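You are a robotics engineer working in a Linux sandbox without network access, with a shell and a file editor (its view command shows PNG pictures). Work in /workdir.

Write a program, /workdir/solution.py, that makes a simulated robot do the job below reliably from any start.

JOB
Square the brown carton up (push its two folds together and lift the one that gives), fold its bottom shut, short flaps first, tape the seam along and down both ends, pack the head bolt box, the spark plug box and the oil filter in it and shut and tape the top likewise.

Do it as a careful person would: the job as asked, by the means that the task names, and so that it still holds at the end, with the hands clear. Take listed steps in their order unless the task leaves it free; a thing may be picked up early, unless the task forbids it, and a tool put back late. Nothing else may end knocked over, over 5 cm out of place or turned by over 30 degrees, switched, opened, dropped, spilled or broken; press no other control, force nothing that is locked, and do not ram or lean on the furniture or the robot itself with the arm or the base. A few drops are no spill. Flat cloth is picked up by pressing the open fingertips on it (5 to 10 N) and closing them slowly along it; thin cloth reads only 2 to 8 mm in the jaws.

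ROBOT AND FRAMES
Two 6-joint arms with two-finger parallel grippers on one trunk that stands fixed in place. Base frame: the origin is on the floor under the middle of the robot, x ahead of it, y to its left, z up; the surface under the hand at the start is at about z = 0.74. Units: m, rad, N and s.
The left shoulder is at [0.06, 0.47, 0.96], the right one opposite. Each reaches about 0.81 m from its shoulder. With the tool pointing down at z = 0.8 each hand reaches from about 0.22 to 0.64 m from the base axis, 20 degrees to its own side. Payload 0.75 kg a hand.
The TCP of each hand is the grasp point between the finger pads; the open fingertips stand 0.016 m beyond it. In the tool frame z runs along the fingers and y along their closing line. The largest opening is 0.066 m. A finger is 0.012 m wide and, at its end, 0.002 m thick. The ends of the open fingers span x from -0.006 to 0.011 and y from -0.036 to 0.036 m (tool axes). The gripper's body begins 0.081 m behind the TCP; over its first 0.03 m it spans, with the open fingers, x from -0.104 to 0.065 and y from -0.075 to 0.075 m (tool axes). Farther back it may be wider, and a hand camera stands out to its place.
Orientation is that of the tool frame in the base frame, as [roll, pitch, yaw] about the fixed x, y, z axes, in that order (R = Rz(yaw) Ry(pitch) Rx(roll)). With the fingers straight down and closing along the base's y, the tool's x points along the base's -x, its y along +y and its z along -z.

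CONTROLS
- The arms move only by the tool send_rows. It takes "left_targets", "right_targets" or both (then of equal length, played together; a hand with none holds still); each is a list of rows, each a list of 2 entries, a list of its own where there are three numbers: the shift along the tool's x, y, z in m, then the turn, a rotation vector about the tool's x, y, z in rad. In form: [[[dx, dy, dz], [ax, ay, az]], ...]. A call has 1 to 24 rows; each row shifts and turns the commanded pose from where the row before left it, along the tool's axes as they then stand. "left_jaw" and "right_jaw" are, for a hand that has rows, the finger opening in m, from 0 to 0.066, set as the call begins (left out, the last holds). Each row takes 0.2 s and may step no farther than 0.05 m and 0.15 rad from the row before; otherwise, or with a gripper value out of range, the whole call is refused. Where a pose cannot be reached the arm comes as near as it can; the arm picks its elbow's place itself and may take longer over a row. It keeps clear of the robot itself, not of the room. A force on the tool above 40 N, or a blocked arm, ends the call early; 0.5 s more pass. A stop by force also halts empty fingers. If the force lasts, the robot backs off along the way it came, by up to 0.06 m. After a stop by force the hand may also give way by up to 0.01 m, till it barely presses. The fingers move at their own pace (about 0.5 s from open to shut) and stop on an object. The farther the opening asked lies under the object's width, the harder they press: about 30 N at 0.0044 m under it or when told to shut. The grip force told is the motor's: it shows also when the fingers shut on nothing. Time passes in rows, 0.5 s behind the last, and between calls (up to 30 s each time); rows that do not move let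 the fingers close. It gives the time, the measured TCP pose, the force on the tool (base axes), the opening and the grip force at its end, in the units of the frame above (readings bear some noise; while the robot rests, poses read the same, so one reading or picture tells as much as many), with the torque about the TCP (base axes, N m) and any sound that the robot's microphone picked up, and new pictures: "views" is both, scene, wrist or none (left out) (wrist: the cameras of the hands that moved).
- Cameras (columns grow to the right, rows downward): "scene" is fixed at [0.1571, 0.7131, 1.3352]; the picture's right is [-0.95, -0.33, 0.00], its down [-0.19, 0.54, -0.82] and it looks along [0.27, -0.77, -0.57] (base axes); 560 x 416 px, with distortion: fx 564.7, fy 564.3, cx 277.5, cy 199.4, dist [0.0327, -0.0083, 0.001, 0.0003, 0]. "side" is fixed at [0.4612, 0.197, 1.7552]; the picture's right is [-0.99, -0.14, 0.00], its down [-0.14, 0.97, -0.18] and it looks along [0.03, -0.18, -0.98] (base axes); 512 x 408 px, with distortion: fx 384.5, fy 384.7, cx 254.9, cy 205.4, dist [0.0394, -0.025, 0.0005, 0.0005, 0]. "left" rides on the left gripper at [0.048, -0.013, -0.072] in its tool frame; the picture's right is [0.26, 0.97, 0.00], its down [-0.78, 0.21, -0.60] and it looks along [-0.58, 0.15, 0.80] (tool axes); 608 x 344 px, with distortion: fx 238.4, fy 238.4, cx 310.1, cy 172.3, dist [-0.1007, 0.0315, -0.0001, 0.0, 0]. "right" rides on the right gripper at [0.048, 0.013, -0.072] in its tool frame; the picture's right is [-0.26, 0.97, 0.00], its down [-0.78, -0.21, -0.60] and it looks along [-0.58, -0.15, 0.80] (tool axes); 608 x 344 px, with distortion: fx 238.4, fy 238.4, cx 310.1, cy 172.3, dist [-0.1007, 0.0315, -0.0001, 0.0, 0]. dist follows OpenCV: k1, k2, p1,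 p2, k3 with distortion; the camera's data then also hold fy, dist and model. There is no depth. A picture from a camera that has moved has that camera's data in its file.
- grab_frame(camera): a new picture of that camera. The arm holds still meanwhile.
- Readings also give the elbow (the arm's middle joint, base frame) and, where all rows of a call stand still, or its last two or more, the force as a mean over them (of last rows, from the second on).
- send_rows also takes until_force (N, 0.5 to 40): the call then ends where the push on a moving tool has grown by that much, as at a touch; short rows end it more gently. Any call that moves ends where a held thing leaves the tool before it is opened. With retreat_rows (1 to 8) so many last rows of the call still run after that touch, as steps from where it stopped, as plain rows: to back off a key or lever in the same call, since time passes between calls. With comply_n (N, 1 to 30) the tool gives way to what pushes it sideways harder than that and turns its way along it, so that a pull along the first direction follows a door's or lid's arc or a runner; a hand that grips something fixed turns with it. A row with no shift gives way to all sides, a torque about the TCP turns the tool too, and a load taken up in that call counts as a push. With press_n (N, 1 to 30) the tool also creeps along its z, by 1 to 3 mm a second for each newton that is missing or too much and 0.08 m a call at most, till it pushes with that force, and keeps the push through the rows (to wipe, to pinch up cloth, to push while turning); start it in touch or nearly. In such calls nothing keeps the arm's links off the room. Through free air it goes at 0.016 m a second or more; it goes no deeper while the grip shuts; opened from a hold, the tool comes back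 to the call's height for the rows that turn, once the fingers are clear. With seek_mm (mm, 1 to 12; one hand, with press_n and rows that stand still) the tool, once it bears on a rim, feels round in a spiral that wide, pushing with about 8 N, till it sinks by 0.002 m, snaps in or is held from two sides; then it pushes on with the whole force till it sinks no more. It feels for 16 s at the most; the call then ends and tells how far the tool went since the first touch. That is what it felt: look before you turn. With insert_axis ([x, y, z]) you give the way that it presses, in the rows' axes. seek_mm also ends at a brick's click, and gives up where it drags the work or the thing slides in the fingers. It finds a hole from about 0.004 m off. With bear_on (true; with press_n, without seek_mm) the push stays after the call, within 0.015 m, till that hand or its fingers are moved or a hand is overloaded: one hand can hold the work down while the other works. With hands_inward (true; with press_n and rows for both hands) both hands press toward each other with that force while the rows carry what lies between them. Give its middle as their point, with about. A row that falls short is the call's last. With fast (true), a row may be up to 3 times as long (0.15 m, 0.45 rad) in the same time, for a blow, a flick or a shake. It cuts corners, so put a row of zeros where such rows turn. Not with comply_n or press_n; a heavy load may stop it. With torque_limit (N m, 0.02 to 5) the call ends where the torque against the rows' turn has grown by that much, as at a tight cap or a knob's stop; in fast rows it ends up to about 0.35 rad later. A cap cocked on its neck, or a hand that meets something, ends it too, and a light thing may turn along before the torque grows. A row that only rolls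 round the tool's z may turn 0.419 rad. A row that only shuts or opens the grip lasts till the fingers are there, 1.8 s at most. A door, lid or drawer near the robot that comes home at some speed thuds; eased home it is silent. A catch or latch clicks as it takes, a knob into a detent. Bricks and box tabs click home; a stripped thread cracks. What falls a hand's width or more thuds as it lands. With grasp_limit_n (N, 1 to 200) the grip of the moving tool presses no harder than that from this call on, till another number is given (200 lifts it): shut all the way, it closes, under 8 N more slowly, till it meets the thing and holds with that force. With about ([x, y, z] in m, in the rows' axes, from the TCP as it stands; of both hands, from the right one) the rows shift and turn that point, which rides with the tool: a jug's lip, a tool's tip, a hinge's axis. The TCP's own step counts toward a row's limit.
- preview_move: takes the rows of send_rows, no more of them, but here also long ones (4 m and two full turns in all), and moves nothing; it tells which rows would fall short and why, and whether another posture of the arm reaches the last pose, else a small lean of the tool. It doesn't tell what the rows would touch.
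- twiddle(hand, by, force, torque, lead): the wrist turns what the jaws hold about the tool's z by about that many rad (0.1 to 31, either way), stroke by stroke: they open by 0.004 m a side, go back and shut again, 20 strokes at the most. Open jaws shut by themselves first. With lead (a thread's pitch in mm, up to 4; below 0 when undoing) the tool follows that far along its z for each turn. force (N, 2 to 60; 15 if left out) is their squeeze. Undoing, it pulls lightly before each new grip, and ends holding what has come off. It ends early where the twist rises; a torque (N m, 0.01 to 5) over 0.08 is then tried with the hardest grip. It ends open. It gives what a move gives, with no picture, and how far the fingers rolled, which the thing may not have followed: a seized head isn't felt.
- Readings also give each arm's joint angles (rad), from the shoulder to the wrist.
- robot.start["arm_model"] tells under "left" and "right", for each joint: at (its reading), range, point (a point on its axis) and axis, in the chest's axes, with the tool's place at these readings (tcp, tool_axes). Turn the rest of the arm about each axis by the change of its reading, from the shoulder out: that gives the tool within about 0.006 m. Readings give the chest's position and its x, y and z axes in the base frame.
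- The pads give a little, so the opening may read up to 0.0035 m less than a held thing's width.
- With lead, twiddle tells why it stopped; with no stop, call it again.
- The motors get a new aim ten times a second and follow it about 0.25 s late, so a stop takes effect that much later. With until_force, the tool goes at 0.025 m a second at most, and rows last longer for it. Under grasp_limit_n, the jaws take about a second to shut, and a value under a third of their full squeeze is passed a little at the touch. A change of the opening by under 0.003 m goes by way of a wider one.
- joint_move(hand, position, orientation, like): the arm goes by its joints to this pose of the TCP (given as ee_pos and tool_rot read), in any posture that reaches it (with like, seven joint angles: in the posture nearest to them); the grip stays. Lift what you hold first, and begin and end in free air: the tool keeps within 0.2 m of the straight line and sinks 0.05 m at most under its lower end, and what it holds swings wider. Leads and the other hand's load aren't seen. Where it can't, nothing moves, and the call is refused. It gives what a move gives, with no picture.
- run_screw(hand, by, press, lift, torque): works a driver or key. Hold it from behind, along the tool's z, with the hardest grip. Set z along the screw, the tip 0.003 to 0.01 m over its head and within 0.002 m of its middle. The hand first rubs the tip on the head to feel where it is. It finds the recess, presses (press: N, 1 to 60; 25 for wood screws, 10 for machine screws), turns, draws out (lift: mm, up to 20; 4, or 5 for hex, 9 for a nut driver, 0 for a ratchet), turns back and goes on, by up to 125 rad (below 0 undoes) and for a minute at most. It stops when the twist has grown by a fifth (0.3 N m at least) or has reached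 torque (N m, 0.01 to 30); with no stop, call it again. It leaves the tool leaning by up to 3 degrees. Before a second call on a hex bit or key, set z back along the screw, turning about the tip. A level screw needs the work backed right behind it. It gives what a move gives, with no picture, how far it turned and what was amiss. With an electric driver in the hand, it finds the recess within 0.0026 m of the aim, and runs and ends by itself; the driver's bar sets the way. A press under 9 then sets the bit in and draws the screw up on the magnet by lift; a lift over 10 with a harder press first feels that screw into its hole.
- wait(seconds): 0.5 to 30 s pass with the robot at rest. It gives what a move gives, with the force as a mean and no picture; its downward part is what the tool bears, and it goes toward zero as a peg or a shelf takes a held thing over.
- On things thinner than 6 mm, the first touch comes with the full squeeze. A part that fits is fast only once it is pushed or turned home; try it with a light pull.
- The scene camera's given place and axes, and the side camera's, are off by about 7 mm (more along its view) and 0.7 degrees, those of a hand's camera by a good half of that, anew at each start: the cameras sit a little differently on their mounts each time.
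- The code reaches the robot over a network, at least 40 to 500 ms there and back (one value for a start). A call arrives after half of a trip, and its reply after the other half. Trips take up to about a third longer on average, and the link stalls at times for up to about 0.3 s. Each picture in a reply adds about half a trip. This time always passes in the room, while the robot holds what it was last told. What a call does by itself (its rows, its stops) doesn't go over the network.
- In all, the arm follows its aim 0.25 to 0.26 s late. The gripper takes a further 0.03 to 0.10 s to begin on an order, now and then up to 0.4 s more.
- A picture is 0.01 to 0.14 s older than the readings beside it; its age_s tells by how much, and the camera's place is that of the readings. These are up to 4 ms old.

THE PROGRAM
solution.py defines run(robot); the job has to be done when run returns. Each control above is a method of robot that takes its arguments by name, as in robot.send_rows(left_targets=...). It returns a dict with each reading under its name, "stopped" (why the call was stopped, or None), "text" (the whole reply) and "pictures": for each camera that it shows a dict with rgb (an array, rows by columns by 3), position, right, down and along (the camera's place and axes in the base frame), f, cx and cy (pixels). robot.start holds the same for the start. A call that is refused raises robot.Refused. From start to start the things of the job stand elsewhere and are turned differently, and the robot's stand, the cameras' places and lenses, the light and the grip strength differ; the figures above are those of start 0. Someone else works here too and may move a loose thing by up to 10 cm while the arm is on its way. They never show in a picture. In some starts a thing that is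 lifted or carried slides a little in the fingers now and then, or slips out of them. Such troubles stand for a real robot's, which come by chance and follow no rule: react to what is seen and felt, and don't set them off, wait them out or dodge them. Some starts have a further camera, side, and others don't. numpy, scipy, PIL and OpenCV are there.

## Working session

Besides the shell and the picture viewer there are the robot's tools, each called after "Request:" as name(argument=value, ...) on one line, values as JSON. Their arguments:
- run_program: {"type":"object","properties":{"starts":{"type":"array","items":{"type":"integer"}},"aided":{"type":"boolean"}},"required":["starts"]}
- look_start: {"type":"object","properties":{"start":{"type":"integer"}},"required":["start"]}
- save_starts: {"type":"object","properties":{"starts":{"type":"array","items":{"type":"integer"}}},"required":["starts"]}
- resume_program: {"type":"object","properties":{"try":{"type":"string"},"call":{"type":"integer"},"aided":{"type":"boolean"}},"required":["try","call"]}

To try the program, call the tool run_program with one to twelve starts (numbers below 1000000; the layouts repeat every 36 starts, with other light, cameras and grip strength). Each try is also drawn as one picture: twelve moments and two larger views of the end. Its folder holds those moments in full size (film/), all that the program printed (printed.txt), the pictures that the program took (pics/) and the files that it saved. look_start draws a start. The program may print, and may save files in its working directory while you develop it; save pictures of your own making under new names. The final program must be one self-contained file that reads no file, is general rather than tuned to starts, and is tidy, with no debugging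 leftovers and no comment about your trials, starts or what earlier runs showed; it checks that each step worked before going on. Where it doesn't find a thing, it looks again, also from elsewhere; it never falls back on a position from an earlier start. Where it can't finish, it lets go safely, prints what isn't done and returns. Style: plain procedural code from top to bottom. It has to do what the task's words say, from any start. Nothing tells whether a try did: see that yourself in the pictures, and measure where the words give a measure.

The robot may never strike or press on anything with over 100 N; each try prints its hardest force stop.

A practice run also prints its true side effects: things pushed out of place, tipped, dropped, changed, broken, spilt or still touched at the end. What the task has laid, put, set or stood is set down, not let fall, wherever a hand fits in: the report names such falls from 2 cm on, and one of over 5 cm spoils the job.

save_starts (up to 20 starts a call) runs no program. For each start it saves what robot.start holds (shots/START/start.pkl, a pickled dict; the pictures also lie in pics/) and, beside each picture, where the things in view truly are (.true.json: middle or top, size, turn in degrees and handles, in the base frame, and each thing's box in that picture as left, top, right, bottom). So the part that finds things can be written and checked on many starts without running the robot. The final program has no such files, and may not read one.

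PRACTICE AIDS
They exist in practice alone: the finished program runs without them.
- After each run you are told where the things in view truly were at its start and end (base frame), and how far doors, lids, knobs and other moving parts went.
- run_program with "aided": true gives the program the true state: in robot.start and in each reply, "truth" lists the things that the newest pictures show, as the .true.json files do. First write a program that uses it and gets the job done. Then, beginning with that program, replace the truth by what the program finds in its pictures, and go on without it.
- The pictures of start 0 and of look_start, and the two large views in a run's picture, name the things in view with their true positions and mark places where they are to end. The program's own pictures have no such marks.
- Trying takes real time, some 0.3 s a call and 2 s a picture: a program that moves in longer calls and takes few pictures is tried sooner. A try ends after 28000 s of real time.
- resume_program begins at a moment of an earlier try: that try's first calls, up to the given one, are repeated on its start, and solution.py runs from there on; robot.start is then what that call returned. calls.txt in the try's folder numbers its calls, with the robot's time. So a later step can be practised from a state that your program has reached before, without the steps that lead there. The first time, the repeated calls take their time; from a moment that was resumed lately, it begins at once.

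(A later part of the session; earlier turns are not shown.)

Request:
run_program(starts=[38,53,40,45,64,57,37,98,95,77,80,71], aided=true)

```text
start 38: the program ran to its end; ended at 1373 s after 782 calls; force stops 0; side effects: none; picture: runs/081_start38/film.png
truly, at the start (base frame, m): brown carton middle [0.407, -0.069, 0.742], turned -89.0 degrees; head bolt box middle [0.355, 0.182, 0.763], turned 138.0 degrees; brown carton inside top [0.363, -0.069, 0.818], turned -89.0 degrees; spark plug box middle [0.408, 0.241, 0.761], turned 138.0 degrees; oil filter middle [0.461, 0.3, 0.775], turned 138.0 degrees; order board middle [0.412, 0.245, 0.749], turned 138.0 degrees; brown carton left bottom flap middle [0.322, -0.035, 0.748], turned to 0.0 degrees (shut 90.0, open 0.0); brown carton front bottom flap middle [0.318, -0.07, 0.742], turned to 0.0 degrees (shut 90.0, open 0.0); brown carton left wall middle [0.407, -0.034, 0.748], turned to 2.0 degrees (shut 90.0, open 0.0); brown carton back bottom flap middle [0.32, -0.22, 0.751], turned to 0.0 degrees (shut 90.0, open 0.0); brown carton back wall middle [0.409, -0.219, 0.751], turned to 178.0 degrees (shut 90.0, open 0.0); brown carton right bottom flap middle [0.324, -0.255, 0.744], turned to -0.0 degrees (shut 90.0, open 0.0); brown carton left top flap middle [0.492, -0.033, 0.748], turned to 0.0 degrees (shut 90.0, open 0.0); brown carton right wall middle [0.409, -0.254, 0.744], turned to 2.0 degrees (shut 90.0, open 0.0); brown carton front top flap middle [0.496, -0.068, 0.742], turned to 0.0 degrees (shut 90.0, open 0.0); brown carton back top flap middle [0.498, -0.218, 0.751], turned to 0.0 degrees (shut 90.0, open 0.0)
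truly, at the end (base frame, m): brown carton middle [0.357, -0.186, 0.792], turned -34.0 degrees; head bolt box middle [0.352, -0.275, 0.762], turned -123.0 degrees; brown carton inside top [0.314, -0.25, 0.748], turned -34.0 degrees; spark plug box middle [0.271, -0.268, 0.76], turned -34.0 degrees; oil filter middle [0.32, -0.222, 0.772], turned -121.0 degrees; brown carton back top flap middle [0.291, -0.295, 0.87], turned to 45.0 degrees (shut 90.0, open 0.0); brown carton right top flap middle [0.377, -0.294, 0.835], turned to 96.7 degrees (shut 90.0, open 0.0); brown carton front top flap middle [0.352, -0.194, 0.88], turned to 13.3 degrees (shut 90.0, open 0.0); brown carton back wall middle [0.276, -0.317, 0.792], turned to 92.5 degrees (shut 90.0, open 0.0); brown carton right wall middle [0.409, -0.314, 0.792], turned to 87.5 degrees (shut 90.0, open 0.0); brown carton left top flap middle [0.256, -0.209, 0.839], turned to 90.7 degrees (shut 90.0, open 0.0); red tape gun middle [0.439, -0.461, 0.769], turned 11.0 degrees; brown carton right bottom flap middle [0.377, -0.294, 0.745], turned to 89.7 degrees (shut 90.0, open 0.0); brown carton back bottom flap middle [0.297, -0.285, 0.742], turned to 90.0 degrees (shut 90.0, open 0.0); order board middle [0.412, 0.245, 0.749], turned 138.0 degrees; brown carton left wall middle [0.224, -0.189, 0.792], turned to 87.5 degrees (shut 90.0, open 0.0)
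truly, parts that move: brown carton left bottom flap turns from 90 (shut) to 0 (open) degrees: 0 at the start, 0 to 163.1 on the way, 89.7 at the end; brown carton front bottom flap turns from 90 (shut) to 0 (open) degrees: 0 at the start, 0 to 90.6 on the way, 90 at the end; brown carton left wall turns from 90 (shut) to 0 (open) degrees: 2 at the start, 2 to 135 on the way, 87.5 at the end; brown carton back bottom flap turns from 90 (shut) to 0 (open) degrees: 0 at the start, 0 to 90.5 on the way, 90 at the end; brown carton back wall turns from 90 (shut) to 0 (open) degrees: 178 at the start, 45 to 178 on the way, 92.5 at the end; brown carton right bottom flap turns from 90 (shut) to 0 (open) degrees: -0 at the start, -0 to 162.4 on the way, 89.7 at the end; brown carton left top flap turns from 90 (shut) to 0 (open) degrees: 0 at the start, 0 to 149.3 on the way, 90.7 at the end; brown carton right wall turns from 90 (shut) to 0 (open) degrees: 2 at the start, 2 to 135 on the way, 87.5 at the end
Trouble: a finger slipped off its fold
Trouble: the long flaps are not folded in
Trouble: the long flaps are not folded in
Trouble: it is out of reach or hemmed in
Trouble: it is out of reach or hemmed in
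Trouble: it is out of reach or hemmed in
Trouble: it is out of reach or hemmed in
Trouble: it is out of reach or hemmed in
Not done: shut and tape its top

start 53: the program ran to its end; ended at 1578 s after 946 calls; force stops 1, the hardest at 44 N; side effects: none; picture: runs/081_start53/film.png
truly, at the start (base frame, m): brown carton middle [0.418, -0.186, 0.742], turned -90.0 degrees; head bolt box middle [0.497, 0.067, 0.763], turned -178.0 degrees; brown carton inside top [0.373, -0.186, 0.818], turned -90.0 degrees; spark plug box middle [0.494, 0.147, 0.761], turned -178.0 degrees; oil filter middle [0.491, 0.226, 0.775], turned -178.0 degrees; brown carton left bottom flap middle [0.333, -0.151, 0.748], turned to 0.0 degrees (shut 90.0, open 0.0); brown carton left wall middle [0.418, -0.151, 0.748], turned to 2.0 degrees (shut 90.0, open 0.0); brown carton front bottom flap middle [0.329, -0.186, 0.742], turned to 0.0 degrees (shut 90.0, open 0.0); brown carton left top flap middle [0.503, -0.151, 0.748], turned to 0.0 degrees (shut 90.0, open 0.0); brown carton front top flap middle [0.507, -0.186, 0.742], turned to 0.0 degrees (shut 90.0, open 0.0); brown carton back bottom flap middle [0.329, -0.336, 0.751], turned to 0.0 degrees (shut 90.0, open 0.0); brown carton back wall middle [0.418, -0.336, 0.751], turned to 178.0 degrees (shut 90.0, open 0.0); order board middle [0.494, 0.152, 0.749], turned -178.0 degrees; brown carton right bottom flap middle [0.333, -0.371, 0.744], turned to -0.0 degrees (shut 90.0, open 0.0); brown carton right wall middle [0.418, -0.371, 0.744], turned to 2.0 degrees (shut 90.0, open 0.0); brown carton back top flap middle [0.507, -0.336, 0.751], turned to 0.0 degrees (shut 90.0, open 0.0)
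truly, at the end (base frame, m): brown carton middle [0.364, -0.176, 0.792], turned -38.0 degrees; brown carton back top flap middle [0.298, -0.271, 0.843], turned to 90.4 degrees (shut 90.0, open 0.0); brown carton right top flap middle [0.377, -0.285, 0.834], turned to 97.3 degrees (shut 90.0, open 0.0); brown carton back wall middle [0.274, -0.301, 0.792], turned to 92.4 degrees (shut 90.0, open 0.0); brown carton right wall middle [0.407, -0.307, 0.792], turned to 87.6 degrees (shut 90.0, open 0.0); brown carton front top flap middle [0.341, -0.206, 0.843], turned to 90.4 degrees (shut 90.0, open 0.0); brown carton left top flap middle [0.262, -0.192, 0.838], turned to 91.8 degrees (shut 90.0, open 0.0); red tape gun middle [0.449, -0.572, 0.769], turned 6.0 degrees; brown carton left wall middle [0.231, -0.17, 0.792], turned to 87.6 degrees (shut 90.0, open 0.0); brown carton front bottom flap middle [0.341, -0.206, 0.742], turned to 90.0 degrees (shut 90.0, open 0.0)
truly, parts that move: brown carton left bottom flap turns from 90 (shut) to 0 (open) degrees: 0 at the start, 0 to 156.6 on the way, 89.7 at the end; brown carton left wall turns from 90 (shut) to 0 (open) degrees: 2 at the start, 2 to 135.1 on the way, 87.6 at the end; brown carton front bottom flap turns from 90 (shut) to 0 (open) degrees: 0 at the start, -0.4 to 90.4 on the way, 90 at the end; brown carton left top flap turns from 90 (shut) to 0 (open) degrees: 0 at the start, 0 to 149.2 on the way, 91.8 at the end; brown carton front top flap turns from 90 (shut) to 0 (open) degrees: 0 at the start, -2 to 90.4 on the way, 90.4 at the end; brown carton back bottom flap turns from 90 (shut) to 0 (open) degrees: 0 at the start, -1.5 to 90.5 on the way, 90 at the end; brown carton back wall turns from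 90 (shut) to 0 (open) degrees: 178 at the start, 45 to 178 on the way, 92.4 at the end; brown carton right bottom flap turns from 90 (shut) to 0 (open) degrees: -0 at the start, -0 to 159.8 on the way, 89.7 at the end
Trouble: a move was cut short: stopped in row 15 (right hand): the held thing left the tool; the commanded pose is now the measured one
The spark plug box has slipped out of the fingers.
Trouble: the oil filter has been moved
Trouble: the long flaps are not folded in
Trouble: the long flaps are not folded in
Trouble: a move was cut short: stopped in row 8 (right hand): the force on the tool passed its limit at 44 N (the readings are from after the stop); the commanded pose is now the measured one
The carton is packed and taped.

start 40: the program ran to its end; ended at 1935 s after 1002 calls; force stops 0; side effects: none; picture: runs/081_start40/film.png
truly, at the start (base frame, m): brown carton middle [0.455, -0.154, 0.742], turned -86.0 degrees; head bolt box middle [0.605, 0.078, 0.763], turned -136.0 degrees; brown carton inside top [0.41, -0.157, 0.818], turned -86.0 degrees; spark plug box middle [0.549, 0.135, 0.761], turned -136.0 degrees; oil filter middle [0.495, 0.192, 0.775], turned -136.0 degrees; brown carton front bottom flap middle [0.366, -0.16, 0.742], turned to 0.0 degrees (shut 90.0, open 0.0); brown carton left bottom flap middle [0.368, -0.124, 0.748], turned to 0.0 degrees (shut 90.0, open 0.0); brown carton back bottom flap middle [0.377, -0.309, 0.751], turned to 0.0 degrees (shut 90.0, open 0.0); brown carton left wall middle [0.452, -0.119, 0.748], turned to 2.0 degrees (shut 90.0, open 0.0); brown carton back wall middle [0.465, -0.303, 0.751], turned to 178.0 degrees (shut 90.0, open 0.0); brown carton right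 bottom flap middle [0.383, -0.344, 0.744], turned to -0.0 degrees (shut 90.0, open 0.0); brown carton right wall middle [0.468, -0.338, 0.744], turned to 2.0 degrees (shut 90.0, open 0.0); brown carton left top flap middle [0.537, -0.113, 0.748], turned to 0.0 degrees (shut 90.0, open 0.0); brown carton front top flap middle [0.543, -0.147, 0.742], turned to 0.0 degrees (shut 90.0, open 0.0); order board middle [0.546, 0.139, 0.749], turned -136.0 degrees; brown carton back top flap middle [0.554, -0.297, 0.751], turned to 0.0 degrees (shut 90.0, open 0.0)
truly, at the end (base frame, m): brown carton middle [0.362, -0.178, 0.792], turned -35.0 degrees; head bolt box middle [0.356, -0.268, 0.762], turned -123.0 degrees; spark plug box middle [0.281, -0.261, 0.759], turned 148.0 degrees; oil filter middle [0.328, -0.213, 0.77], turned -83.0 degrees; brown carton back top flap middle [0.295, -0.286, 0.87], turned to 45.0 degrees (shut 90.0, open 0.0); brown carton right top flap middle [0.38, -0.286, 0.835], turned to 96.0 degrees (shut 90.0, open 0.0); brown carton front top flap middle [0.344, -0.203, 0.866], turned to 53.4 degrees (shut 90.0, open 0.0); brown carton back wall middle [0.279, -0.308, 0.792], turned to 92.4 degrees (shut 90.0, open 0.0); brown carton right wall middle [0.412, -0.307, 0.792], turned to 87.6 degrees (shut 90.0, open 0.0); brown carton left top flap middle [0.26, -0.2, 0.835], turned to 96.8 degrees (shut 90.0, open 0.0); red tape gun middle [0.48, -0.472, 0.769], turned -19.0 degrees; brown carton left wall middle [0.228, -0.18, 0.792], turned to 87.6 degrees (shut 90.0, open 0.0); brown carton front bottom flap middle [0.34, -0.21, 0.742], turned to 90.0 degrees (shut 90.0, open 0.0)
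truly, parts that move: brown carton front bottom flap turns from 90 (shut) to 0 (open) degrees: 0 at the start, 0 to 90.5 on the way, 90 at the end; brown carton left bottom flap turns from 90 (shut) to 0 (open) degrees: 0 at the start, 0 to 162.6 on the way, 89.7 at the end; brown carton back bottom flap turns from 90 (shut) to 0 (open) degrees: 0 at the start, 0 to 90.5 on the way, 90 at the end; brown carton left wall turns from 90 (shut) to 0 (open) degrees: 2 at the start, 2 to 135 on the way, 87.6 at the end; brown carton back wall turns from 90 (shut) to 0 (open) degrees: 178 at the start, 45 to 178 on the way, 92.4 at the end; brown carton right bottom flap turns from 90 (shut) to 0 (open) degrees: -0 at the start, -0.1 to 157 on the way, 89.7 at the end; brown carton right wall turns from 90 (shut) to 0 (open) degrees: 2 at the start, 2 to 135 on the way, 87.6 at the end; brown carton left top flap turns from 90 (shut) to 0 (open) degrees: 0 at the start, 0 to 159.4 on the way, 96.8 at the end
Trouble: the long flaps are not folded in
Trouble: the long flaps are not folded in
Trouble: it is out of reach or hemmed in
Trouble: it is out of reach or hemmed in
Trouble: it is out of reach or hemmed in
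Trouble: it is out of reach or hemmed in
Trouble: it is out of reach or hemmed in
Not done: shut and tape its top

start 45: the program ran to its end; ended at 1633 s after 919 calls; force stops 0; side effects: parts carton back is still touched; picture: runs/081_start45/film.png
truly, at the start (base frame, m): brown carton middle [0.497, -0.148, 0.742], turned -76.0 degrees; head bolt box middle [0.641, 0.112, 0.763], turned -167.0 degrees; brown carton inside top [0.454, -0.159, 0.818], turned -76.0 degrees; spark plug box middle [0.623, 0.19, 0.761], turned -167.0 degrees; oil filter middle [0.605, 0.267, 0.775], turned -167.0 degrees; brown carton left bottom flap middle [0.406, -0.135, 0.748], turned to 0.0 degrees (shut 90.0, open 0.0); brown carton front bottom flap middle [0.411, -0.17, 0.742], turned to 0.0 degrees (shut 90.0, open 0.0); brown carton left wall middle [0.488, -0.113, 0.748], turned to 2.0 degrees (shut 90.0, open 0.0); brown carton back bottom flap middle [0.448, -0.315, 0.751], turned to 0.0 degrees (shut 90.0, open 0.0); brown carton back wall middle [0.534, -0.293, 0.751], turned to 178.0 degrees (shut 90.0, open 0.0); brown carton left top flap middle [0.57, -0.092, 0.748], turned to 0.0 degrees (shut 90.0, open 0.0); brown carton front top flap middle [0.583, -0.125, 0.742], turned to 0.0 degrees (shut 90.0, open 0.0)
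truly, at the end (base frame, m): brown carton middle [0.361, -0.185, 0.801], turned -45.0 degrees; head bolt box middle [0.336, -0.261, 0.757], turned -129.0 degrees; spark plug box middle [0.256, -0.243, 0.728], turned -45.0 degrees; oil filter middle [0.312, -0.211, 0.762], turned 104.0 degrees; brown carton right top flap middle [0.349, -0.295, 0.841], turned to 97.3 degrees (shut 90.0, open 0.0); brown carton back top flap middle [0.257, -0.282, 0.846], turned to 43.2 degrees (shut 90.0, open 0.0); brown carton right wall middle [0.391, -0.319, 0.811], turned to 87.4 degrees (shut 90.0, open 0.0); brown carton front top flap middle [0.325, -0.192, 0.881], turned to 14.6 degrees (shut 90.0, open 0.0); brown carton back wall middle [0.267, -0.301, 0.766], turned to 92.6 degrees (shut 90.0, open 0.0); brown carton right bottom flap middle [0.38, -0.294, 0.757], turned to 89.7 degrees (shut 90.0, open 0.0); brown carton left top flap middle [0.249, -0.191, 0.809], turned to 90.0 degrees (shut 90.0, open 0.0); brown carton back bottom flap middle [0.309, -0.273, 0.728], turned to 90.0 degrees (shut 90.0, open 0.0); brown carton front bottom flap middle [0.354, -0.212, 0.744], turned to 90.0 degrees (shut 90.0, open 0.0); red tape gun middle [0.581, -0.465, 0.769], turned 11.0 degrees; brown carton left wall middle [0.238, -0.166, 0.755], turned to 87.4 degrees (shut 90.0, open 0.0); brown carton left bottom flap middle [0.281, -0.191, 0.721], turned to 89.7 degrees (shut 90.0, open 0.0)
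truly, parts that move: brown carton left bottom flap turns from 90 (shut) to 0 (open) degrees: 0 at the start, 0 to 159.3 on the way, 89.7 at the end; brown carton front bottom flap turns from 90 (shut) to 0 (open) degrees: 0 at the start, 0 to 90.5 on the way, 90 at the end; brown carton left wall turns from 90 (shut) to 0 (open) degrees: 2 at the start, 2 to 135 on the way, 87.4 at the end; brown carton back bottom flap turns from 90 (shut) to 0 (open) degrees: 0 at the start, 0 to 90.6 on the way, 90 at the end; brown carton back wall turns from 90 (shut) to 0 (open) degrees: 178 at the start, 45 to 178 on the way, 92.6 at the end; brown carton left top flap turns from 90 (shut) to 0 (open) degrees: 0 at the start, 0 to 149.2 on the way, 90 at the end; brown carton front top flap turns from 90 (shut) to 0 (open) degrees: 0 at the start, -1.6 to 44.7 on the way, 14.6 at the end; brown carton back top flap turns from 90 (shut) to 0 (open) degrees: 0 at the start, -115.7 to 90.5 on the way, 43.2 at the end
Trouble: the long flaps are not folded in
Trouble: the long flaps are not folded in
Trouble: the carton was not found as it should be
Trouble: the carton was not found as it should be
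Trouble: the carton was not found as it should be
Trouble: the carton was not found as it should be
Trouble: the carton was not found as it should be
Not done: shut and tape its top

start 64: the program ran to its end; ended at 1371 s after 729 calls; force stops 1, the hardest at 40 N; side effects: none; picture: runs/081_start64/film.png
truly, at the start (base frame, m): brown carton middle [0.431, -0.204, 0.742], turned -73.0 degrees; head bolt box middle [0.561, 0.021, 0.763], turned 167.0 degrees; brown carton inside top [0.388, -0.217, 0.818], turned -73.0 degrees; spark plug box middle [0.579, 0.099, 0.761], turned 167.0 degrees; oil filter middle [0.598, 0.176, 0.775], turned 167.0 degrees; brown carton back wall middle [0.474, -0.347, 0.751], turned to 178.0 degrees (shut 90.0, open 0.0); brown carton back bottom flap middle [0.389, -0.373, 0.751], turned to 0.0 degrees (shut 90.0, open 0.0); brown carton right wall middle [0.485, -0.381, 0.744], turned to 2.0 degrees (shut 90.0, open 0.0); brown carton right bottom flap middle [0.403, -0.405, 0.744], turned to -0.0 degrees (shut 90.0, open 0.0); brown carton back top flap middle [0.559, -0.321, 0.751], turned to 0.0 degrees (shut 90.0, open 0.0); brown carton right top flap middle [0.566, -0.356, 0.744], turned to -0.0 degrees (shut 90.0, open 0.0); brown carton front bottom flap middle [0.346, -0.23, 0.742], turned to 0.0 degrees (shut 90.0, open 0.0); brown carton left wall middle [0.421, -0.17, 0.748], turned to 2.0 degrees (shut 90.0, open 0.0); brown carton left bottom flap middle [0.339, -0.195, 0.748], turned to 0.0 degrees (shut 90.0, open 0.0); brown carton front top flap middle [0.516, -0.178, 0.742], turned to 0.0 degrees (shut 90.0, open 0.0); brown carton left top flap middle [0.502, -0.145,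 0.748], turned to 0.0 degrees (shut 90.0, open 0.0)
truly, at the end (base frame, m): brown carton middle [0.487, -0.248, 0.792], turned -93.0 degrees; head bolt box middle [0.412, -0.292, 0.762], turned 177.0 degrees; brown carton inside top [0.41, -0.245, 0.748], turned -93.0 degrees; spark plug box middle [0.335, -0.003, 0.753], turned 85.0 degrees; oil filter middle [0.334, 0.001, 0.793], turned 175.0 degrees; brown carton right top flap middle [0.405, -0.359, 0.877], turned to -0.0 degrees (shut 90.0, open 0.0); brown carton back top flap middle [0.297, -0.245, 0.856], turned to -69.7 degrees (shut 90.0, open 0.0); brown carton right wall middle [0.405, -0.359, 0.792], turned to 87.5 degrees (shut 90.0, open 0.0); brown carton front top flap middle [0.487, -0.248, 0.881], turned to -0.4 degrees (shut 90.0, open 0.0); brown carton back wall middle [0.333, -0.247, 0.792], turned to 92.5 degrees (shut 90.0, open 0.0); brown carton right bottom flap middle [0.405, -0.321, 0.746], turned to 89.8 degrees (shut 90.0, open 0.0); brown carton left top flap middle [0.415, -0.136, 0.877], turned to -0.0 degrees (shut 90.0, open 0.0); brown carton back bottom flap middle [0.371, -0.249, 0.742], turned to 90.0 degrees (shut 90.0, open 0.0); brown carton front bottom flap middle [0.449, -0.246, 0.742], turned to 90.1 degrees (shut 90.0, open 0.0); red tape gun middle [0.55, -0.51, 0.769], turned 11.0 degrees; brown carton left wall middle [0.415, -0.136, 0.792], turned to 87.5 degrees (shut 90.0, open 0.0)
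truly, parts that move: brown carton back wall turns from 90 (shut) to 0 (open) degrees: 178 at the start, 45 to 178 on the way, 92.5 at the end; brown carton back bottom flap turns from 90 (shut) to 0 (open) degrees: 0 at the start, 0 to 90.5 on the way, 90 at the end; brown carton right wall turns from 90 (shut) to 0 (open) degrees: 2 at the start, 2 to 135.1 on the way, 87.5 at the end; brown carton right bottom flap turns from 90 (shut) to 0 (open) degrees: -0 at the start, -0 to 163.1 on the way, 89.8 at the end; brown carton back top flap turns from 90 (shut) to 0 (open) degrees: 0 at the start, -116.7 to 2.1 on the way, -69.7 at the end; brown carton right top flap turns from 90 (shut) to 0 (open) degrees: -0 at the start, -0 to -0 on the way, -0 at the end; brown carton front bottom flap turns from 90 (shut) to 0 (open) degrees: 0 at the start, 0 to 90.5 on the way, 90.1 at the end; brown carton left wall turns from 90 (shut) to 0 (open) degrees: 2 at the start, 2 to 135.1 on the way, 87.5 at the end
Trouble: the oil filter has been moved
Trouble: the oil filter has been moved
Trouble: the oil filter has been moved
Trouble: the oil filter has been moved
Trouble: the oil filter has been moved
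Trouble: the oil filter was not found
Trouble: the oil filter was not found
Not done: pack the oil filter, shut and tape its top

start 57: the program ran to its end; ended at 1861 s after 1061 calls; force stops 0; side effects: none; picture: runs/081_start57/film.png
truly, at the start (base frame, m): brown carton middle [0.465, -0.21, 0.742], turned -98.0 degrees; head bolt box middle [0.413, 0.058, 0.763], turned 78.0 degrees; brown carton inside top [0.421, -0.204, 0.818], turned -98.0 degrees; spark plug box middle [0.491, 0.042, 0.761], turned 78.0 degrees; oil filter middle [0.568, 0.026, 0.775], turned 78.0 degrees; order board middle [0.496, 0.041, 0.749], turned 78.0 degrees; brown carton back bottom flap middle [0.357, -0.347, 0.751], turned to 0.0 degrees (shut 90.0, open 0.0); brown carton back wall middle [0.445, -0.359, 0.751], turned to 178.0 degrees (shut 90.0, open 0.0); brown carton front bottom flap middle [0.377, -0.198, 0.742], turned to 0.0 degrees (shut 90.0, open 0.0); brown carton left bottom flap middle [0.385, -0.164, 0.748], turned to 0.0 degrees (shut 90.0, open 0.0); brown carton left wall middle [0.47, -0.175, 0.748], turned to 2.0 degrees (shut 90.0, open 0.0); brown carton right bottom flap middle [0.356, -0.382, 0.744], turned to -0.0 degrees (shut 90.0, open 0.0); brown carton right wall middle [0.44, -0.394, 0.744], turned to 2.0 degrees (shut 90.0, open 0.0); brown carton back top flap middle [0.533, -0.37, 0.751], turned to 0.0 degrees (shut 90.0, open 0.0); brown carton front top flap middle [0.553, -0.222, 0.742], turned to 0.0 degrees (shut 90.0, open 0.0); brown carton left top flap middle [0.554, -0.187, 0.748], turned to 0.0 degrees (shut 90.0, open 0.0)
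truly, at the end (base frame, m): brown carton middle [0.361, -0.175, 0.792], turned -34.0 degrees; head bolt box middle [0.357, -0.258, 0.762], turned -124.0 degrees; brown carton inside top [0.318, -0.238, 0.748], turned -34.0 degrees; spark plug box middle [0.276, -0.256, 0.76], turned 147.0 degrees; oil filter middle [0.33, -0.21, 0.77], turned -50.0 degrees; brown carton back top flap middle [0.294, -0.284, 0.871], turned to 42.7 degrees (shut 90.0, open 0.0); brown carton right top flap middle [0.38, -0.283, 0.834], turned to 98.4 degrees (shut 90.0, open 0.0); brown carton front top flap middle [0.344, -0.2, 0.866], turned to 53.3 degrees (shut 90.0, open 0.0); brown carton back wall middle [0.279, -0.305, 0.792], turned to 92.3 degrees (shut 90.0, open 0.0); brown carton right wall middle [0.412, -0.303, 0.792], turned to 87.7 degrees (shut 90.0, open 0.0); brown carton left top flap middle [0.26, -0.197, 0.839], turned to 90.8 degrees (shut 90.0, open 0.0); brown carton back bottom flap middle [0.301, -0.273, 0.742], turned to 90.0 degrees (shut 90.0, open 0.0); red tape gun middle [0.447, -0.573, 0.769], turned 5.0 degrees; brown carton left wall middle [0.228, -0.177, 0.792], turned to 87.7 degrees (shut 90.0, open 0.0); brown carton front bottom flap middle [0.339, -0.206, 0.742], turned to 90.0 degrees (shut 90.0, open 0.0)
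truly, parts that move: brown carton back bottom flap turns from 90 (shut) to 0 (open) degrees: 0 at the start, -1.3 to 90.5 on the way, 90 at the end; brown carton back wall turns from 90 (shut) to 0 (open) degrees: 178 at the start, 45 to 178 on the way, 92.3 at the end; brown carton front bottom flap turns from 90 (shut) to 0 (open) degrees: 0 at the start, -0.7 to 90.4 on the way, 90 at the end; brown carton left bottom flap turns from 90 (shut) to 0 (open) degrees: 0 at the start, 0 to 155.9 on the way, 89.7 at the end; brown carton left wall turns from 90 (shut) to 0 (open) degrees: 2 at the start, 2 to 135.1 on the way, 87.7 at the end; brown carton right bottom flap turns from 90 (shut) to 0 (open) degrees: -0 at the start, -0 to 158.5 on the way, 89.7 at the end; brown carton right wall turns from 90 (shut) to 0 (open) degrees: 2 at the start, 2 to 135.1 on the way, 87.7 at the end; brown carton back top flap turns from 90 (shut) to 0 (open) degrees: 0 at the start, -119.1 to 90.6 on the way, 42.7 at the end
Trouble: the spark plug box has been moved
Trouble: the long flaps are not folded in
Trouble: the long flaps are not folded in
Trouble: it is out of reach or hemmed in
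Trouble: it is out of reach or hemmed in
Trouble: it is out of reach or hemmed in
Trouble: it is out of reach or hemmed in
Trouble: it is out of reach or hemmed in
Not done: shut and tape its top

start 37: the program ran to its end; ended at 1907 s after 992 calls; force stops 0; side effects: none; picture: runs/081_start37/film.png
truly, at the start (base frame, m): brown carton middle [0.418, -0.064, 0.742], turned -68.0 degrees; head bolt box middle [0.539, 0.242, 0.763], turned 174.0 degrees; brown carton inside top [0.377, -0.081, 0.818], turned -68.0 degrees; spark plug box middle [0.547, 0.321, 0.761], turned 174.0 degrees; oil filter middle [0.555, 0.4, 0.775], turned 174.0 degrees; brown carton left bottom flap middle [0.326, -0.064, 0.748], turned to 0.0 degrees (shut 90.0, open 0.0); brown carton left wall middle [0.405, -0.032, 0.748], turned to 2.0 degrees (shut 90.0, open 0.0); brown carton front bottom flap middle [0.336, -0.098, 0.742], turned to 0.0 degrees (shut 90.0, open 0.0); brown carton left top flap middle [0.483, 0.0, 0.748], turned to 0.0 degrees (shut 90.0, open 0.0); brown carton front top flap middle [0.5, -0.031, 0.742], turned to 0.0 degrees (shut 90.0, open 0.0); brown carton back bottom flap middle [0.393, -0.237, 0.751], turned to 0.0 degrees (shut 90.0, open 0.0); brown carton back wall middle [0.475, -0.203, 0.751], turned to 178.0 degrees (shut 90.0, open 0.0); brown carton right bottom flap middle [0.41, -0.268, 0.744], turned to -0.0 degrees (shut 90.0, open 0.0); brown carton right wall middle [0.489, -0.236, 0.744], turned to 2.0 degrees (shut 90.0, open 0.0); brown carton back top flap middle [0.557, -0.169, 0.751], turned to 0.0 degrees (shut 90.0, open 0.0); brown carton right top flap middle [0.567, -0.203, 0.744], turned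 to -0.0 degrees (shut 90.0, open 0.0)
truly, at the end (base frame, m): brown carton middle [0.367, -0.183, 0.792], turned -36.0 degrees; head bolt box middle [0.361, -0.271, 0.762], turned -125.0 degrees; spark plug box middle [0.28, -0.262, 0.76], turned -35.0 degrees; oil filter middle [0.335, -0.217, 0.77], turned -180.0 degrees; brown carton back top flap middle [0.298, -0.29, 0.87], turned to 44.5 degrees (shut 90.0, open 0.0); brown carton right top flap middle [0.384, -0.292, 0.836], turned to 94.4 degrees (shut 90.0, open 0.0); brown carton front top flap middle [0.349, -0.208, 0.866], turned to 53.3 degrees (shut 90.0, open 0.0); brown carton back wall middle [0.282, -0.312, 0.792], turned to 92.3 degrees (shut 90.0, open 0.0); brown carton right wall middle [0.416, -0.313, 0.792], turned to 87.7 degrees (shut 90.0, open 0.0); brown carton left top flap middle [0.266, -0.204, 0.839], turned to 90.7 degrees (shut 90.0, open 0.0); red tape gun middle [0.428, -0.452, 0.769], turned -17.0 degrees; brown carton left wall middle [0.234, -0.183, 0.792], turned to 87.7 degrees (shut 90.0, open 0.0); order board middle [0.547, 0.326, 0.749], turned 174.0 degrees; orange wiping cloth middle [0.365, -0.746, 0.755], its own corners [[0.321, -0.867, 0.75], [0.36, -0.788, 0.741], [0.43, -0.643, 0.741], [0.461, -0.765, 0.741]], 32% lying open
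truly, parts that move: brown carton left bottom flap turns from 90 (shut) to 0 (open) degrees: 0 at the start, 0 to 162.2 on the way, 89.7 at the end; brown carton left wall turns from 90 (shut) to 0 (open) degrees: 2 at the start, 2 to 135 on the way, 87.7 at the end; brown carton front bottom flap turns from 90 (shut) to 0 (open) degrees: 0 at the start, 0 to 90.5 on the way, 90 at the end; brown carton left top flap turns from 90 (shut) to 0 (open) degrees: 0 at the start, 0 to 149.5 on the way, 90.7 at the end; brown carton front top flap turns from 90 (shut) to 0 (open) degrees: 0 at the start, -1.2 to 90.4 on the way, 53.3 at the end; brown carton back bottom flap turns from 90 (shut) to 0 (open) degrees: 0 at the start, 0 to 90.6 on the way, 90 at the end; brown carton back wall turns from 90 (shut) to 0 (open) degrees: 178 at the start, 45 to 178 on the way, 92.3 at the end; brown carton right bottom flap turns from 90 (shut) to 0 (open) degrees: -0 at the start, -0 to 164.7 on the way, 89.7 at the end
Trouble: the long flaps are not folded in
Trouble: the long flaps are not folded in
Trouble: it is out of reach or hemmed in
Trouble: it is out of reach or hemmed in
Trouble: it is out of reach or hemmed in
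Trouble: it is out of reach or hemmed in
Trouble: it is out of reach or hemmed in
Not done: shut and tape its top

start 98: the program ran to its end; ended at 1748 s after 974 calls; force stops 0; side effects: none; picture: runs/081_start98/film.png
truly, at the start (base frame, m): head bolt box middle [0.424, 0.282, 0.763], turned 64.0 degrees; brown carton inside top [0.33, -0.121, 0.818], turned -87.0 degrees; spark plug box middle [0.496, 0.247, 0.761], turned 64.0 degrees; oil filter middle [0.567, 0.212, 0.775], turned 64.0 degrees; brown carton left wall middle [0.373, -0.084, 0.748], turned to 2.0 degrees (shut 90.0, open 0.0); brown carton left bottom flap middle [0.288, -0.089, 0.748], turned to 0.0 degrees (shut 90.0, open 0.0); brown carton front bottom flap middle [0.286, -0.124, 0.742], turned to 0.0 degrees (shut 90.0, open 0.0); brown carton left top flap middle [0.458, -0.078, 0.748], turned to 0.0 degrees (shut 90.0, open 0.0); brown carton front top flap middle [0.464, -0.113, 0.742], turned to 0.0 degrees (shut 90.0, open 0.0); brown carton back wall middle [0.384, -0.268, 0.751], turned to 178.0 degrees (shut 90.0, open 0.0); brown carton back bottom flap middle [0.295, -0.274, 0.751], turned to 0.0 degrees (shut 90.0, open 0.0); brown carton back top flap middle [0.473, -0.263, 0.751], turned to 0.0 degrees (shut 90.0, open 0.0); brown carton right wall middle [0.386, -0.303, 0.744], turned to 2.0 degrees (shut 90.0, open 0.0); brown carton right bottom flap middle [0.301, -0.308, 0.744], turned to -0.0 degrees (shut 90.0, open 0.0); brown carton right top flap middle [0.471, -0.298, 0.744], turned to -0.0 degrees (shut 90.0, open 0.0); leaflet middle [0.705, -0.166, 0.873], turned -97.0 degrees
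truly, at the end (base frame, m): brown carton middle [0.351, -0.175, 0.792], turned -34.0 degrees; head bolt box middle [0.349, -0.267, 0.762], turned -123.0 degrees; spark plug box middle [0.273, -0.261, 0.759], turned 151.0 degrees; brown carton back top flap middle [0.286, -0.284, 0.87], turned to 45.6 degrees (shut 90.0, open 0.0); brown carton right top flap middle [0.372, -0.283, 0.834], turned to 97.3 degrees (shut 90.0, open 0.0); brown carton front top flap middle [0.334, -0.201, 0.866], turned to 53.4 degrees (shut 90.0, open 0.0); brown carton back wall middle [0.271, -0.306, 0.792], turned to 92.3 degrees (shut 90.0, open 0.0); brown carton right wall middle [0.404, -0.303, 0.792], turned to 87.7 degrees (shut 90.0, open 0.0); red tape gun middle [0.429, -0.489, 0.769], turned 18.0 degrees; brown carton left top flap middle [0.25, -0.199, 0.834], turned to 97.0 degrees (shut 90.0, open 0.0); brown carton back bottom flap middle [0.292, -0.275, 0.742], turned to 90.0 degrees (shut 90.0, open 0.0); brown carton left wall middle [0.218, -0.179, 0.792], turned to 87.7 degrees (shut 90.0, open 0.0); order board middle [0.502, 0.244, 0.749], turned 64.0 degrees
truly, parts that move: brown carton left wall turns from 90 (shut) to 0 (open) degrees: 2 at the start, 2 to 135 on the way, 87.7 at the end; brown carton left bottom flap turns from 90 (shut) to 0 (open) degrees: 0 at the start, 0 to 153.7 on the way, 89.7 at the end; brown carton front bottom flap turns from 90 (shut) to 0 (open) degrees: 0 at the start, 0 to 90.4 on the way, 90 at the end; brown carton left top flap turns from 90 (shut) to 0 (open) degrees: 0 at the start, 0 to 163.6 on the way, 97 at the end; brown carton front top flap turns from 90 (shut) to 0 (open) degrees: 0 at the start, -1.5 to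 90.5 on the way, 53.4 at the end; brown carton back wall turns from 90 (shut) to 0 (open) degrees: 178 at the start, 45 to 178 on the way, 92.3 at the end; brown carton back bottom flap turns from 90 (shut) to 0 (open) degrees: 0 at the start, 0 to 90.5 on the way, 90 at the end; brown carton back top flap turns from 90 (shut) to 0 (open) degrees: 0 at the start, -111 to 90.5 on the way, 45.6 at the end
Trouble: the carton has been moved
Trouble: the long flaps are not folded in
Trouble: the long flaps are not folded in
Trouble: it is out of reach or hemmed in
Trouble: it is out of reach or hemmed in
Trouble: it is out of reach or hemmed in
Trouble: it is out of reach or hemmed in
Not done: shut and tape its top

start 95: the program ran to its end; ended at 2173 s after 1083 calls; force stops 0; side effects: none; picture: runs/081_start95/film.png
truly, at the start (base frame, m): brown carton middle [0.442, -0.194, 0.742], turned -84.0 degrees; head bolt box middle [0.382, 0.18, 0.763], turned 19.0 degrees; brown carton inside top [0.398, -0.198, 0.818], turned -84.0 degrees; spark plug box middle [0.409, 0.105, 0.761], turned 19.0 degrees; oil filter middle [0.435, 0.03, 0.775], turned 19.0 degrees; brown carton back wall middle [0.457, -0.343, 0.751], turned to 178.0 degrees (shut 90.0, open 0.0); brown carton back bottom flap middle [0.368, -0.352, 0.751], turned to 0.0 degrees (shut 90.0, open 0.0); brown carton front bottom flap middle [0.354, -0.202, 0.742], turned to 0.0 degrees (shut 90.0, open 0.0); brown carton left wall middle [0.439, -0.159, 0.748], turned to 2.0 degrees (shut 90.0, open 0.0); brown carton left bottom flap middle [0.354, -0.167, 0.748], turned to 0.0 degrees (shut 90.0, open 0.0); brown carton back top flap middle [0.545, -0.334, 0.751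], turned to 0.0 degrees (shut 90.0, open 0.0); brown carton front top flap middle [0.531, -0.185, 0.742], turned to 0.0 degrees (shut 90.0, open 0.0); brown carton left top flap middle [0.523, -0.151, 0.748], turned to 0.0 degrees (shut 90.0, open 0.0); order board middle [0.41, 0.1, 0.749], turned 19.0 degrees; red tape gun middle [0.44, -0.561, 0.769], turned -9.0 degrees; leaflet middle [0.748, -0.121, 0.873], turned -101.0 degrees
truly, at the end (base frame, m): brown carton middle [0.358, -0.178, 0.792], turned -36.0 degrees; head bolt box middle [0.349, -0.267, 0.762], turned -124.0 degrees; spark plug box middle [0.276, -0.258, 0.759], turned 146.0 degrees; brown carton back top flap middle [0.29, -0.282, 0.867], turned to 51.0 degrees (shut 90.0, open 0.0); brown carton right top flap middle [0.375, -0.287, 0.834], turned to 98.0 degrees (shut 90.0, open 0.0); brown carton front top flap middle [0.34, -0.203, 0.866], turned to 53.4 degrees (shut 90.0, open 0.0); brown carton back wall middle [0.273, -0.307, 0.792], turned to 92.3 degrees (shut 90.0, open 0.0); brown carton right wall middle [0.406, -0.308, 0.792], turned to 87.7 degrees (shut 90.0, open 0.0); brown carton left top flap middle [0.256, -0.198, 0.834], turned to 98.3 degrees (shut 90.0, open 0.0); red tape gun middle [0.44, -0.563, 0.769], turned 6.0 degrees; brown carton left wall middle [0.224, -0.177, 0.792], turned to 87.7 degrees (shut 90.0, open 0.0)
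truly, parts that move: brown carton back wall turns from 90 (shut) to 0 (open) degrees: 178 at the start, 45 to 178 on the way, 92.3 at the end; brown carton back bottom flap turns from 90 (shut) to 0 (open) degrees: 0 at the start, 0 to 90.5 on the way, 90 at the end; brown carton front bottom flap turns from 90 (shut) to 0 (open) degrees: 0 at the start, 0 to 90.5 on the way, 90 at the end; brown carton left wall turns from 90 (shut) to 0 (open) degrees: 2 at the start, 2 to 135.1 on the way, 87.7 at the end; brown carton left bottom flap turns from 90 (shut) to 0 (open) degrees: 0 at the start, 0 to 162.7 on the way, 89.7 at the end; brown carton back top flap turns from 90 (shut) to 0 (open) degrees: 0 at the start, -97 to 90.6 on the way, 51 at the end; brown carton front top flap turns from 90 (shut) to 0 (open) degrees: 0 at the start, -1.8 to 90.5 on the way, 53.4 at the end; brown carton left top flap turns from 90 (shut) to 0 (open) degrees: 0 at the start, 0 to 161.7 on the way, 98.3 at the end
Trouble: a move was cut short: out of reach
Trouble: the long flaps are not folded in
Trouble: the long flaps are not folded in
Trouble: it is out of reach or hemmed in
Trouble: it is out of reach or hemmed in
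Trouble: it is out of reach or hemmed in
Trouble: it is out of reach or hemmed in
Trouble: it is out of reach or hemmed in
Not done: shut and tape its top

start 77: the program ran to its end; ended at 1567 s after 920 calls; force stops 0; side effects: none; picture: runs/081_start77/film.png
truly, at the start (base frame, m): brown carton middle [0.511, -0.166, 0.742], turned -91.0 degrees; head bolt box middle [0.617, 0.263, 0.763], turned 2.0 degrees; brown carton inside top [0.467, -0.165, 0.818], turned -91.0 degrees; spark plug box middle [0.62, 0.183, 0.761], turned 2.0 degrees; oil filter middle [0.623, 0.104, 0.775], turned 2.0 degrees; brown carton left bottom flap middle [0.427, -0.129, 0.748], turned to 0.0 degrees (shut 90.0, open 0.0); brown carton front bottom flap middle [0.423, -0.164, 0.742], turned to 0.0 degrees (shut 90.0, open 0.0); brown carton left wall middle [0.512, -0.131, 0.748], turned to 2.0 degrees (shut 90.0, open 0.0); brown carton back bottom flap middle [0.419, -0.313, 0.751], turned to 0.0 degrees (shut 90.0, open 0.0); brown carton back wall middle [0.508, -0.316, 0.751], turned to 178.0 degrees (shut 90.0, open 0.0); brown carton left top flap middle [0.597, -0.133, 0.748], turned to 0.0 degrees (shut 90.0, open 0.0); brown carton front top flap middle [0.6, -0.168, 0.742], turned to 0.0 degrees (shut 90.0, open 0.0); brown carton back top flap middle [0.597, -0.318, 0.751], turned to 0.0 degrees (shut 90.0, open 0.0)
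truly, at the end (base frame, m): brown carton middle [0.38, -0.153, 0.792], turned -38.0 degrees; brown carton back top flap middle [0.313, -0.247, 0.843], turned to 90.4 degrees (shut 90.0, open 0.0); brown carton right top flap middle [0.392, -0.262, 0.834], turned to 97.6 degrees (shut 90.0, open 0.0); brown carton back wall middle [0.289, -0.277, 0.792], turned to 92.3 degrees (shut 90.0, open 0.0); brown carton right wall middle [0.422, -0.284, 0.792], turned to 87.7 degrees (shut 90.0, open 0.0); brown carton front top flap middle [0.356, -0.182, 0.843], turned to 90.4 degrees (shut 90.0, open 0.0); brown carton left top flap middle [0.278, -0.168, 0.838], turned to 91.9 degrees (shut 90.0, open 0.0); red tape gun middle [0.518, -0.521, 0.769], turned -28.0 degrees; brown carton left wall middle [0.247, -0.146, 0.792], turned to 87.7 degrees (shut 90.0, open 0.0); brown carton front bottom flap middle [0.356, -0.183, 0.742], turned to 90.0 degrees (shut 90.0, open 0.0)
truly, parts that move: brown carton left bottom flap turns from 90 (shut) to 0 (open) degrees: 0 at the start, 0 to 163.7 on the way, 89.7 at the end; brown carton front bottom flap turns from 90 (shut) to 0 (open) degrees: 0 at the start, 0 to 90.5 on the way, 90 at the end; brown carton left wall turns from 90 (shut) to 0 (open) degrees: 2 at the start, 2 to 135 on the way, 87.7 at the end; brown carton back bottom flap turns from 90 (shut) to 0 (open) degrees: 0 at the start, 0 to 90.4 on the way, 90 at the end; brown carton back wall turns from 90 (shut) to 0 (open) degrees: 178 at the start, 45 to 178 on the way, 92.3 at the end; brown carton left top flap turns from 90 (shut) to 0 (open) degrees: 0 at the start, 0 to 149.6 on the way, 91.9 at the end; brown carton front top flap turns from 90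 (shut) to 0 (open) degrees: 0 at the start, -1.7 to 90.4 on the way, 90.4 at the end; brown carton back top flap turns from 90 (shut) to 0 (open) degrees: 0 at the start, -114 to 90.5 on the way, 90.4 at the end
Trouble: the long flaps are not folded in
Trouble: the long flaps are not folded in
The carton is packed and taped.

start 80: the program ran to its end; ended at 1527 s after 904 calls; force stops 0; side effects: none; picture: runs/081_start80/film.png
truly, at the start (base frame, m): brown carton middle [0.332, -0.14, 0.742], turned -95.0 degrees; head bolt box middle [0.487, 0.08, 0.763], turned -136.0 degrees; brown carton inside top [0.288, -0.136, 0.818], turned -95.0 degrees; spark plug box middle [0.431, 0.138, 0.761], turned -136.0 degrees; oil filter middle [0.377, 0.196, 0.775], turned -136.0 degrees; brown carton back top flap middle [0.408, -0.296, 0.751], turned to 0.0 degrees (shut 90.0, open 0.0); brown carton front top flap middle [0.421, -0.147, 0.742], turned to 0.0 degrees (shut 90.0, open 0.0); brown carton back wall middle [0.32, -0.289, 0.751], turned to 178.0 degrees (shut 90.0, open 0.0); brown carton left top flap middle [0.42, -0.112, 0.748], turned to 0.0 degrees (shut 90.0, open 0.0); brown carton right top flap middle [0.401, -0.331, 0.744], turned to -0.0 degrees (shut 90.0, open 0.0); brown carton left wall middle [0.335, -0.105, 0.748], turned to 2.0 degrees (shut 90.0, open 0.0); brown carton right wall middle [0.317, -0.324, 0.744], turned to 2.0 degrees (shut 90.0, open 0.0); brown carton back bottom flap middle [0.231, -0.282, 0.751], turned to 0.0 degrees (shut 90.0, open 0.0); brown carton front bottom flap middle [0.243, -0.132, 0.742], turned to 0.0 degrees (shut 90.0, open 0.0); brown carton left bottom flap middle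 [0.25, -0.098, 0.748], turned to 0.0 degrees (shut 90.0, open 0.0); brown carton right bottom flap middle [0.232, -0.317, 0.744], turned to -0.0 degrees (shut 90.0, open 0.0)
truly, at the end (base frame, m): brown carton middle [0.394, -0.151, 0.792], turned -34.0 degrees; brown carton back top flap middle [0.334, -0.25, 0.843], turned to 90.3 degrees (shut 90.0, open 0.0); brown carton right top flap middle [0.414, -0.259, 0.835], turned to 96.5 degrees (shut 90.0, open 0.0); brown carton back wall middle [0.313, -0.281, 0.792], turned to 92.5 degrees (shut 90.0, open 0.0); brown carton right wall middle [0.446, -0.279, 0.792], turned to 87.5 degrees (shut 90.0, open 0.0); brown carton front top flap middle [0.372, -0.182, 0.843], turned to 90.3 degrees (shut 90.0, open 0.0); brown carton left top flap middle [0.293, -0.173, 0.838], turned to 91.5 degrees (shut 90.0, open 0.0); red tape gun middle [0.479, -0.549, 0.769], turned 7.0 degrees; brown carton left wall middle [0.261, -0.153, 0.792], turned to 87.5 degrees (shut 90.0, open 0.0); order board middle [0.428, 0.142, 0.749], turned -136.0 degrees
truly, parts that move: brown carton back top flap turns from 90 (shut) to 0 (open) degrees: 0 at the start, -118.3 to 90.5 on the way, 90.3 at the end; brown carton front top flap turns from 90 (shut) to 0 (open) degrees: 0 at the start, -2 to 90.4 on the way, 90.3 at the end; brown carton back wall turns from 90 (shut) to 0 (open) degrees: 178 at the start, 45 to 178 on the way, 92.5 at the end; brown carton left top flap turns from 90 (shut) to 0 (open) degrees: 0 at the start, 0 to 149.4 on the way, 91.5 at the end; brown carton right top flap turns from 90 (shut) to 0 (open) degrees: -0 at the start, -0 to 158.7 on the way, 96.5 at the end; brown carton left wall turns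 from 90 (shut) to 0 (open) degrees: 2 at the start, 2 to 135.1 on the way, 87.5 at the end; brown carton right wall turns from 90 (shut) to 0 (open) degrees: 2 at the start, 2 to 135.1 on the way, 87.5 at the end; brown carton back bottom flap turns from 90 (shut) to 0 (open) degrees: 0 at the start, -0.1 to 90.4 on the way, 90 at the end
Trouble: the long flaps are not folded in
The carton is packed and taped.

start 71: the program ran to its end; ended at 1263 s after 722 calls; force stops 1, the hardest at 40 N; side effects: none; picture: runs/081_start71/film.png
truly, at the start (base frame, m): brown carton middle [0.391, -0.146, 0.742], turned -88.0 degrees; head bolt box middle [0.461, 0.239, 0.763], turned -22.0 degrees; brown carton inside top [0.346, -0.148, 0.818], turned -88.0 degrees; spark plug box middle [0.43, 0.165, 0.761], turned -22.0 degrees; oil filter middle [0.4, 0.091, 0.775], turned -22.0 degrees; brown carton back wall middle [0.396, -0.296, 0.751], turned to 178.0 degrees (shut 90.0, open 0.0); brown carton left wall middle [0.39, -0.111, 0.748], turned to 2.0 degrees (shut 90.0, open 0.0); brown carton back bottom flap middle [0.307, -0.299, 0.751], turned to 0.0 degrees (shut 90.0, open 0.0); brown carton front bottom flap middle [0.302, -0.149, 0.742], turned to 0.0 degrees (shut 90.0, open 0.0); brown carton left bottom flap middle [0.305, -0.114, 0.748], turned to 0.0 degrees (shut 90.0, open 0.0); brown carton right wall middle [0.397, -0.331, 0.744], turned to 2.0 degrees (shut 90.0, open 0.0); brown carton back top flap middle [0.485, -0.293, 0.751], turned to 0.0 degrees (shut 90.0, open 0.0); brown carton front top flap middle [0.48, -0.143, 0.742], turned to 0.0 degrees (shut 90.0, open 0.0); brown carton left top flap middle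 [0.475, -0.108, 0.748], turned to 0.0 degrees (shut 90.0, open 0.0); brown carton right bottom flap middle [0.312, -0.334, 0.744], turned to -0.0 degrees (shut 90.0, open 0.0); order board middle [0.428, 0.16, 0.749], turned -22.0 degrees
truly, at the end (base frame, m): brown carton middle [0.441, -0.187, 0.903], turned -129.0 degrees; head bolt box middle [0.315, -0.003, 0.762], turned -176.0 degrees; brown carton inside top [0.452, -0.196, 0.816], turned -129.0 degrees; spark plug box middle [0.43, 0.165, 0.761], turned -22.0 degrees; oil filter middle [0.4, 0.091, 0.775], turned -22.0 degrees; brown carton right wall middle [0.348, -0.259, 0.831], turned to 87.5 degrees (shut 90.0, open 0.0); brown carton right top flap middle [0.286, -0.209, 0.861], turned to 0.0 degrees (shut 90.0, open 0.0); brown carton right bottom flap middle [0.403, -0.255, 0.814], turned to 94.0 degrees (shut 90.0, open 0.0); brown carton front top flap middle [0.376, -0.135, 0.935], turned to -0.7 degrees (shut 90.0, open 0.0); brown carton front bottom flap middle [0.467, -0.208, 0.85], turned to 90.2 degrees (shut 90.0, open 0.0); brown carton back bottom flap middle [0.442, -0.196, 0.777], turned to 89.9 degrees (shut 90.0, open 0.0); red tape gun middle [0.435, -0.638, 0.769], turned -49.0 degrees; brown carton back wall middle [0.395, -0.158, 0.759], turned to 92.5 degrees (shut 90.0, open 0.0); brown carton left bottom flap middle [0.497, -0.142, 0.817], turned to 93.1 degrees (shut 90.0, open 0.0); order board middle [0.428, 0.16, 0.749], turned -22.0 degrees; brown carton back top flap middle [0.332, -0.107, 0.759], turned to -48.4 degrees (shut 90.0, open 0.0)
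truly, parts that move: brown carton back wall turns from 90 (shut) to 0 (open) degrees: 178 at the start, 45 to 178 on the way, 92.5 at the end; brown carton left wall turns from 90 (shut) to 0 (open) degrees: 2 at the start, 2 to 135.1 on the way, 87.5 at the end; brown carton back bottom flap turns from 90 (shut) to 0 (open) degrees: 0 at the start, 0 to 90.5 on the way, 89.9 at the end; brown carton front bottom flap turns from 90 (shut) to 0 (open) degrees: 0 at the start, 0 to 90.5 on the way, 90.2 at the end; brown carton left bottom flap turns from 90 (shut) to 0 (open) degrees: 0 at the start, 0 to 158.3 on the way, 93.1 at the end; brown carton right wall turns from 90 (shut) to 0 (open) degrees: 2 at the start, 2 to 135.1 on the way, 87.5 at the end; brown carton back top flap turns from 90 (shut) to 0 (open) degrees: 0 at the start, -108.5 to 3.2 on the way, -48.4 at the end; brown carton front top flap turns from 90 (shut) to 0 (open) degrees: 0 at the start, -1.8 to 0.9 on the way, -0.7 at the end
Trouble: a move was cut short: stopped in row 10 (right hand): the held thing left the tool; the commanded pose is now the measured one
The tape gun has slipped out of the fingers.
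Trouble: a move was cut short: stopped in row 9 (left hand): the held thing left the tool; the commanded pose is now the measured one
The head bolt box has slipped out of the fingers.
Trouble: a move was cut short: stopped in row 9 (right hand): the force on the tool passed its limit at 40 N (the readings are from after the stop); the commanded pose is now the measured one
Trouble: the carton was not found as it should be
Trouble: the carton was not found as it should be
Trouble: the carton was not found as it should be
Trouble: the carton was not found as it should be
Trouble: the carton was not found as it should be
Not done: pack the head bolt box, pack the spark plug box, pack the oil filter, shut and tape its top
```

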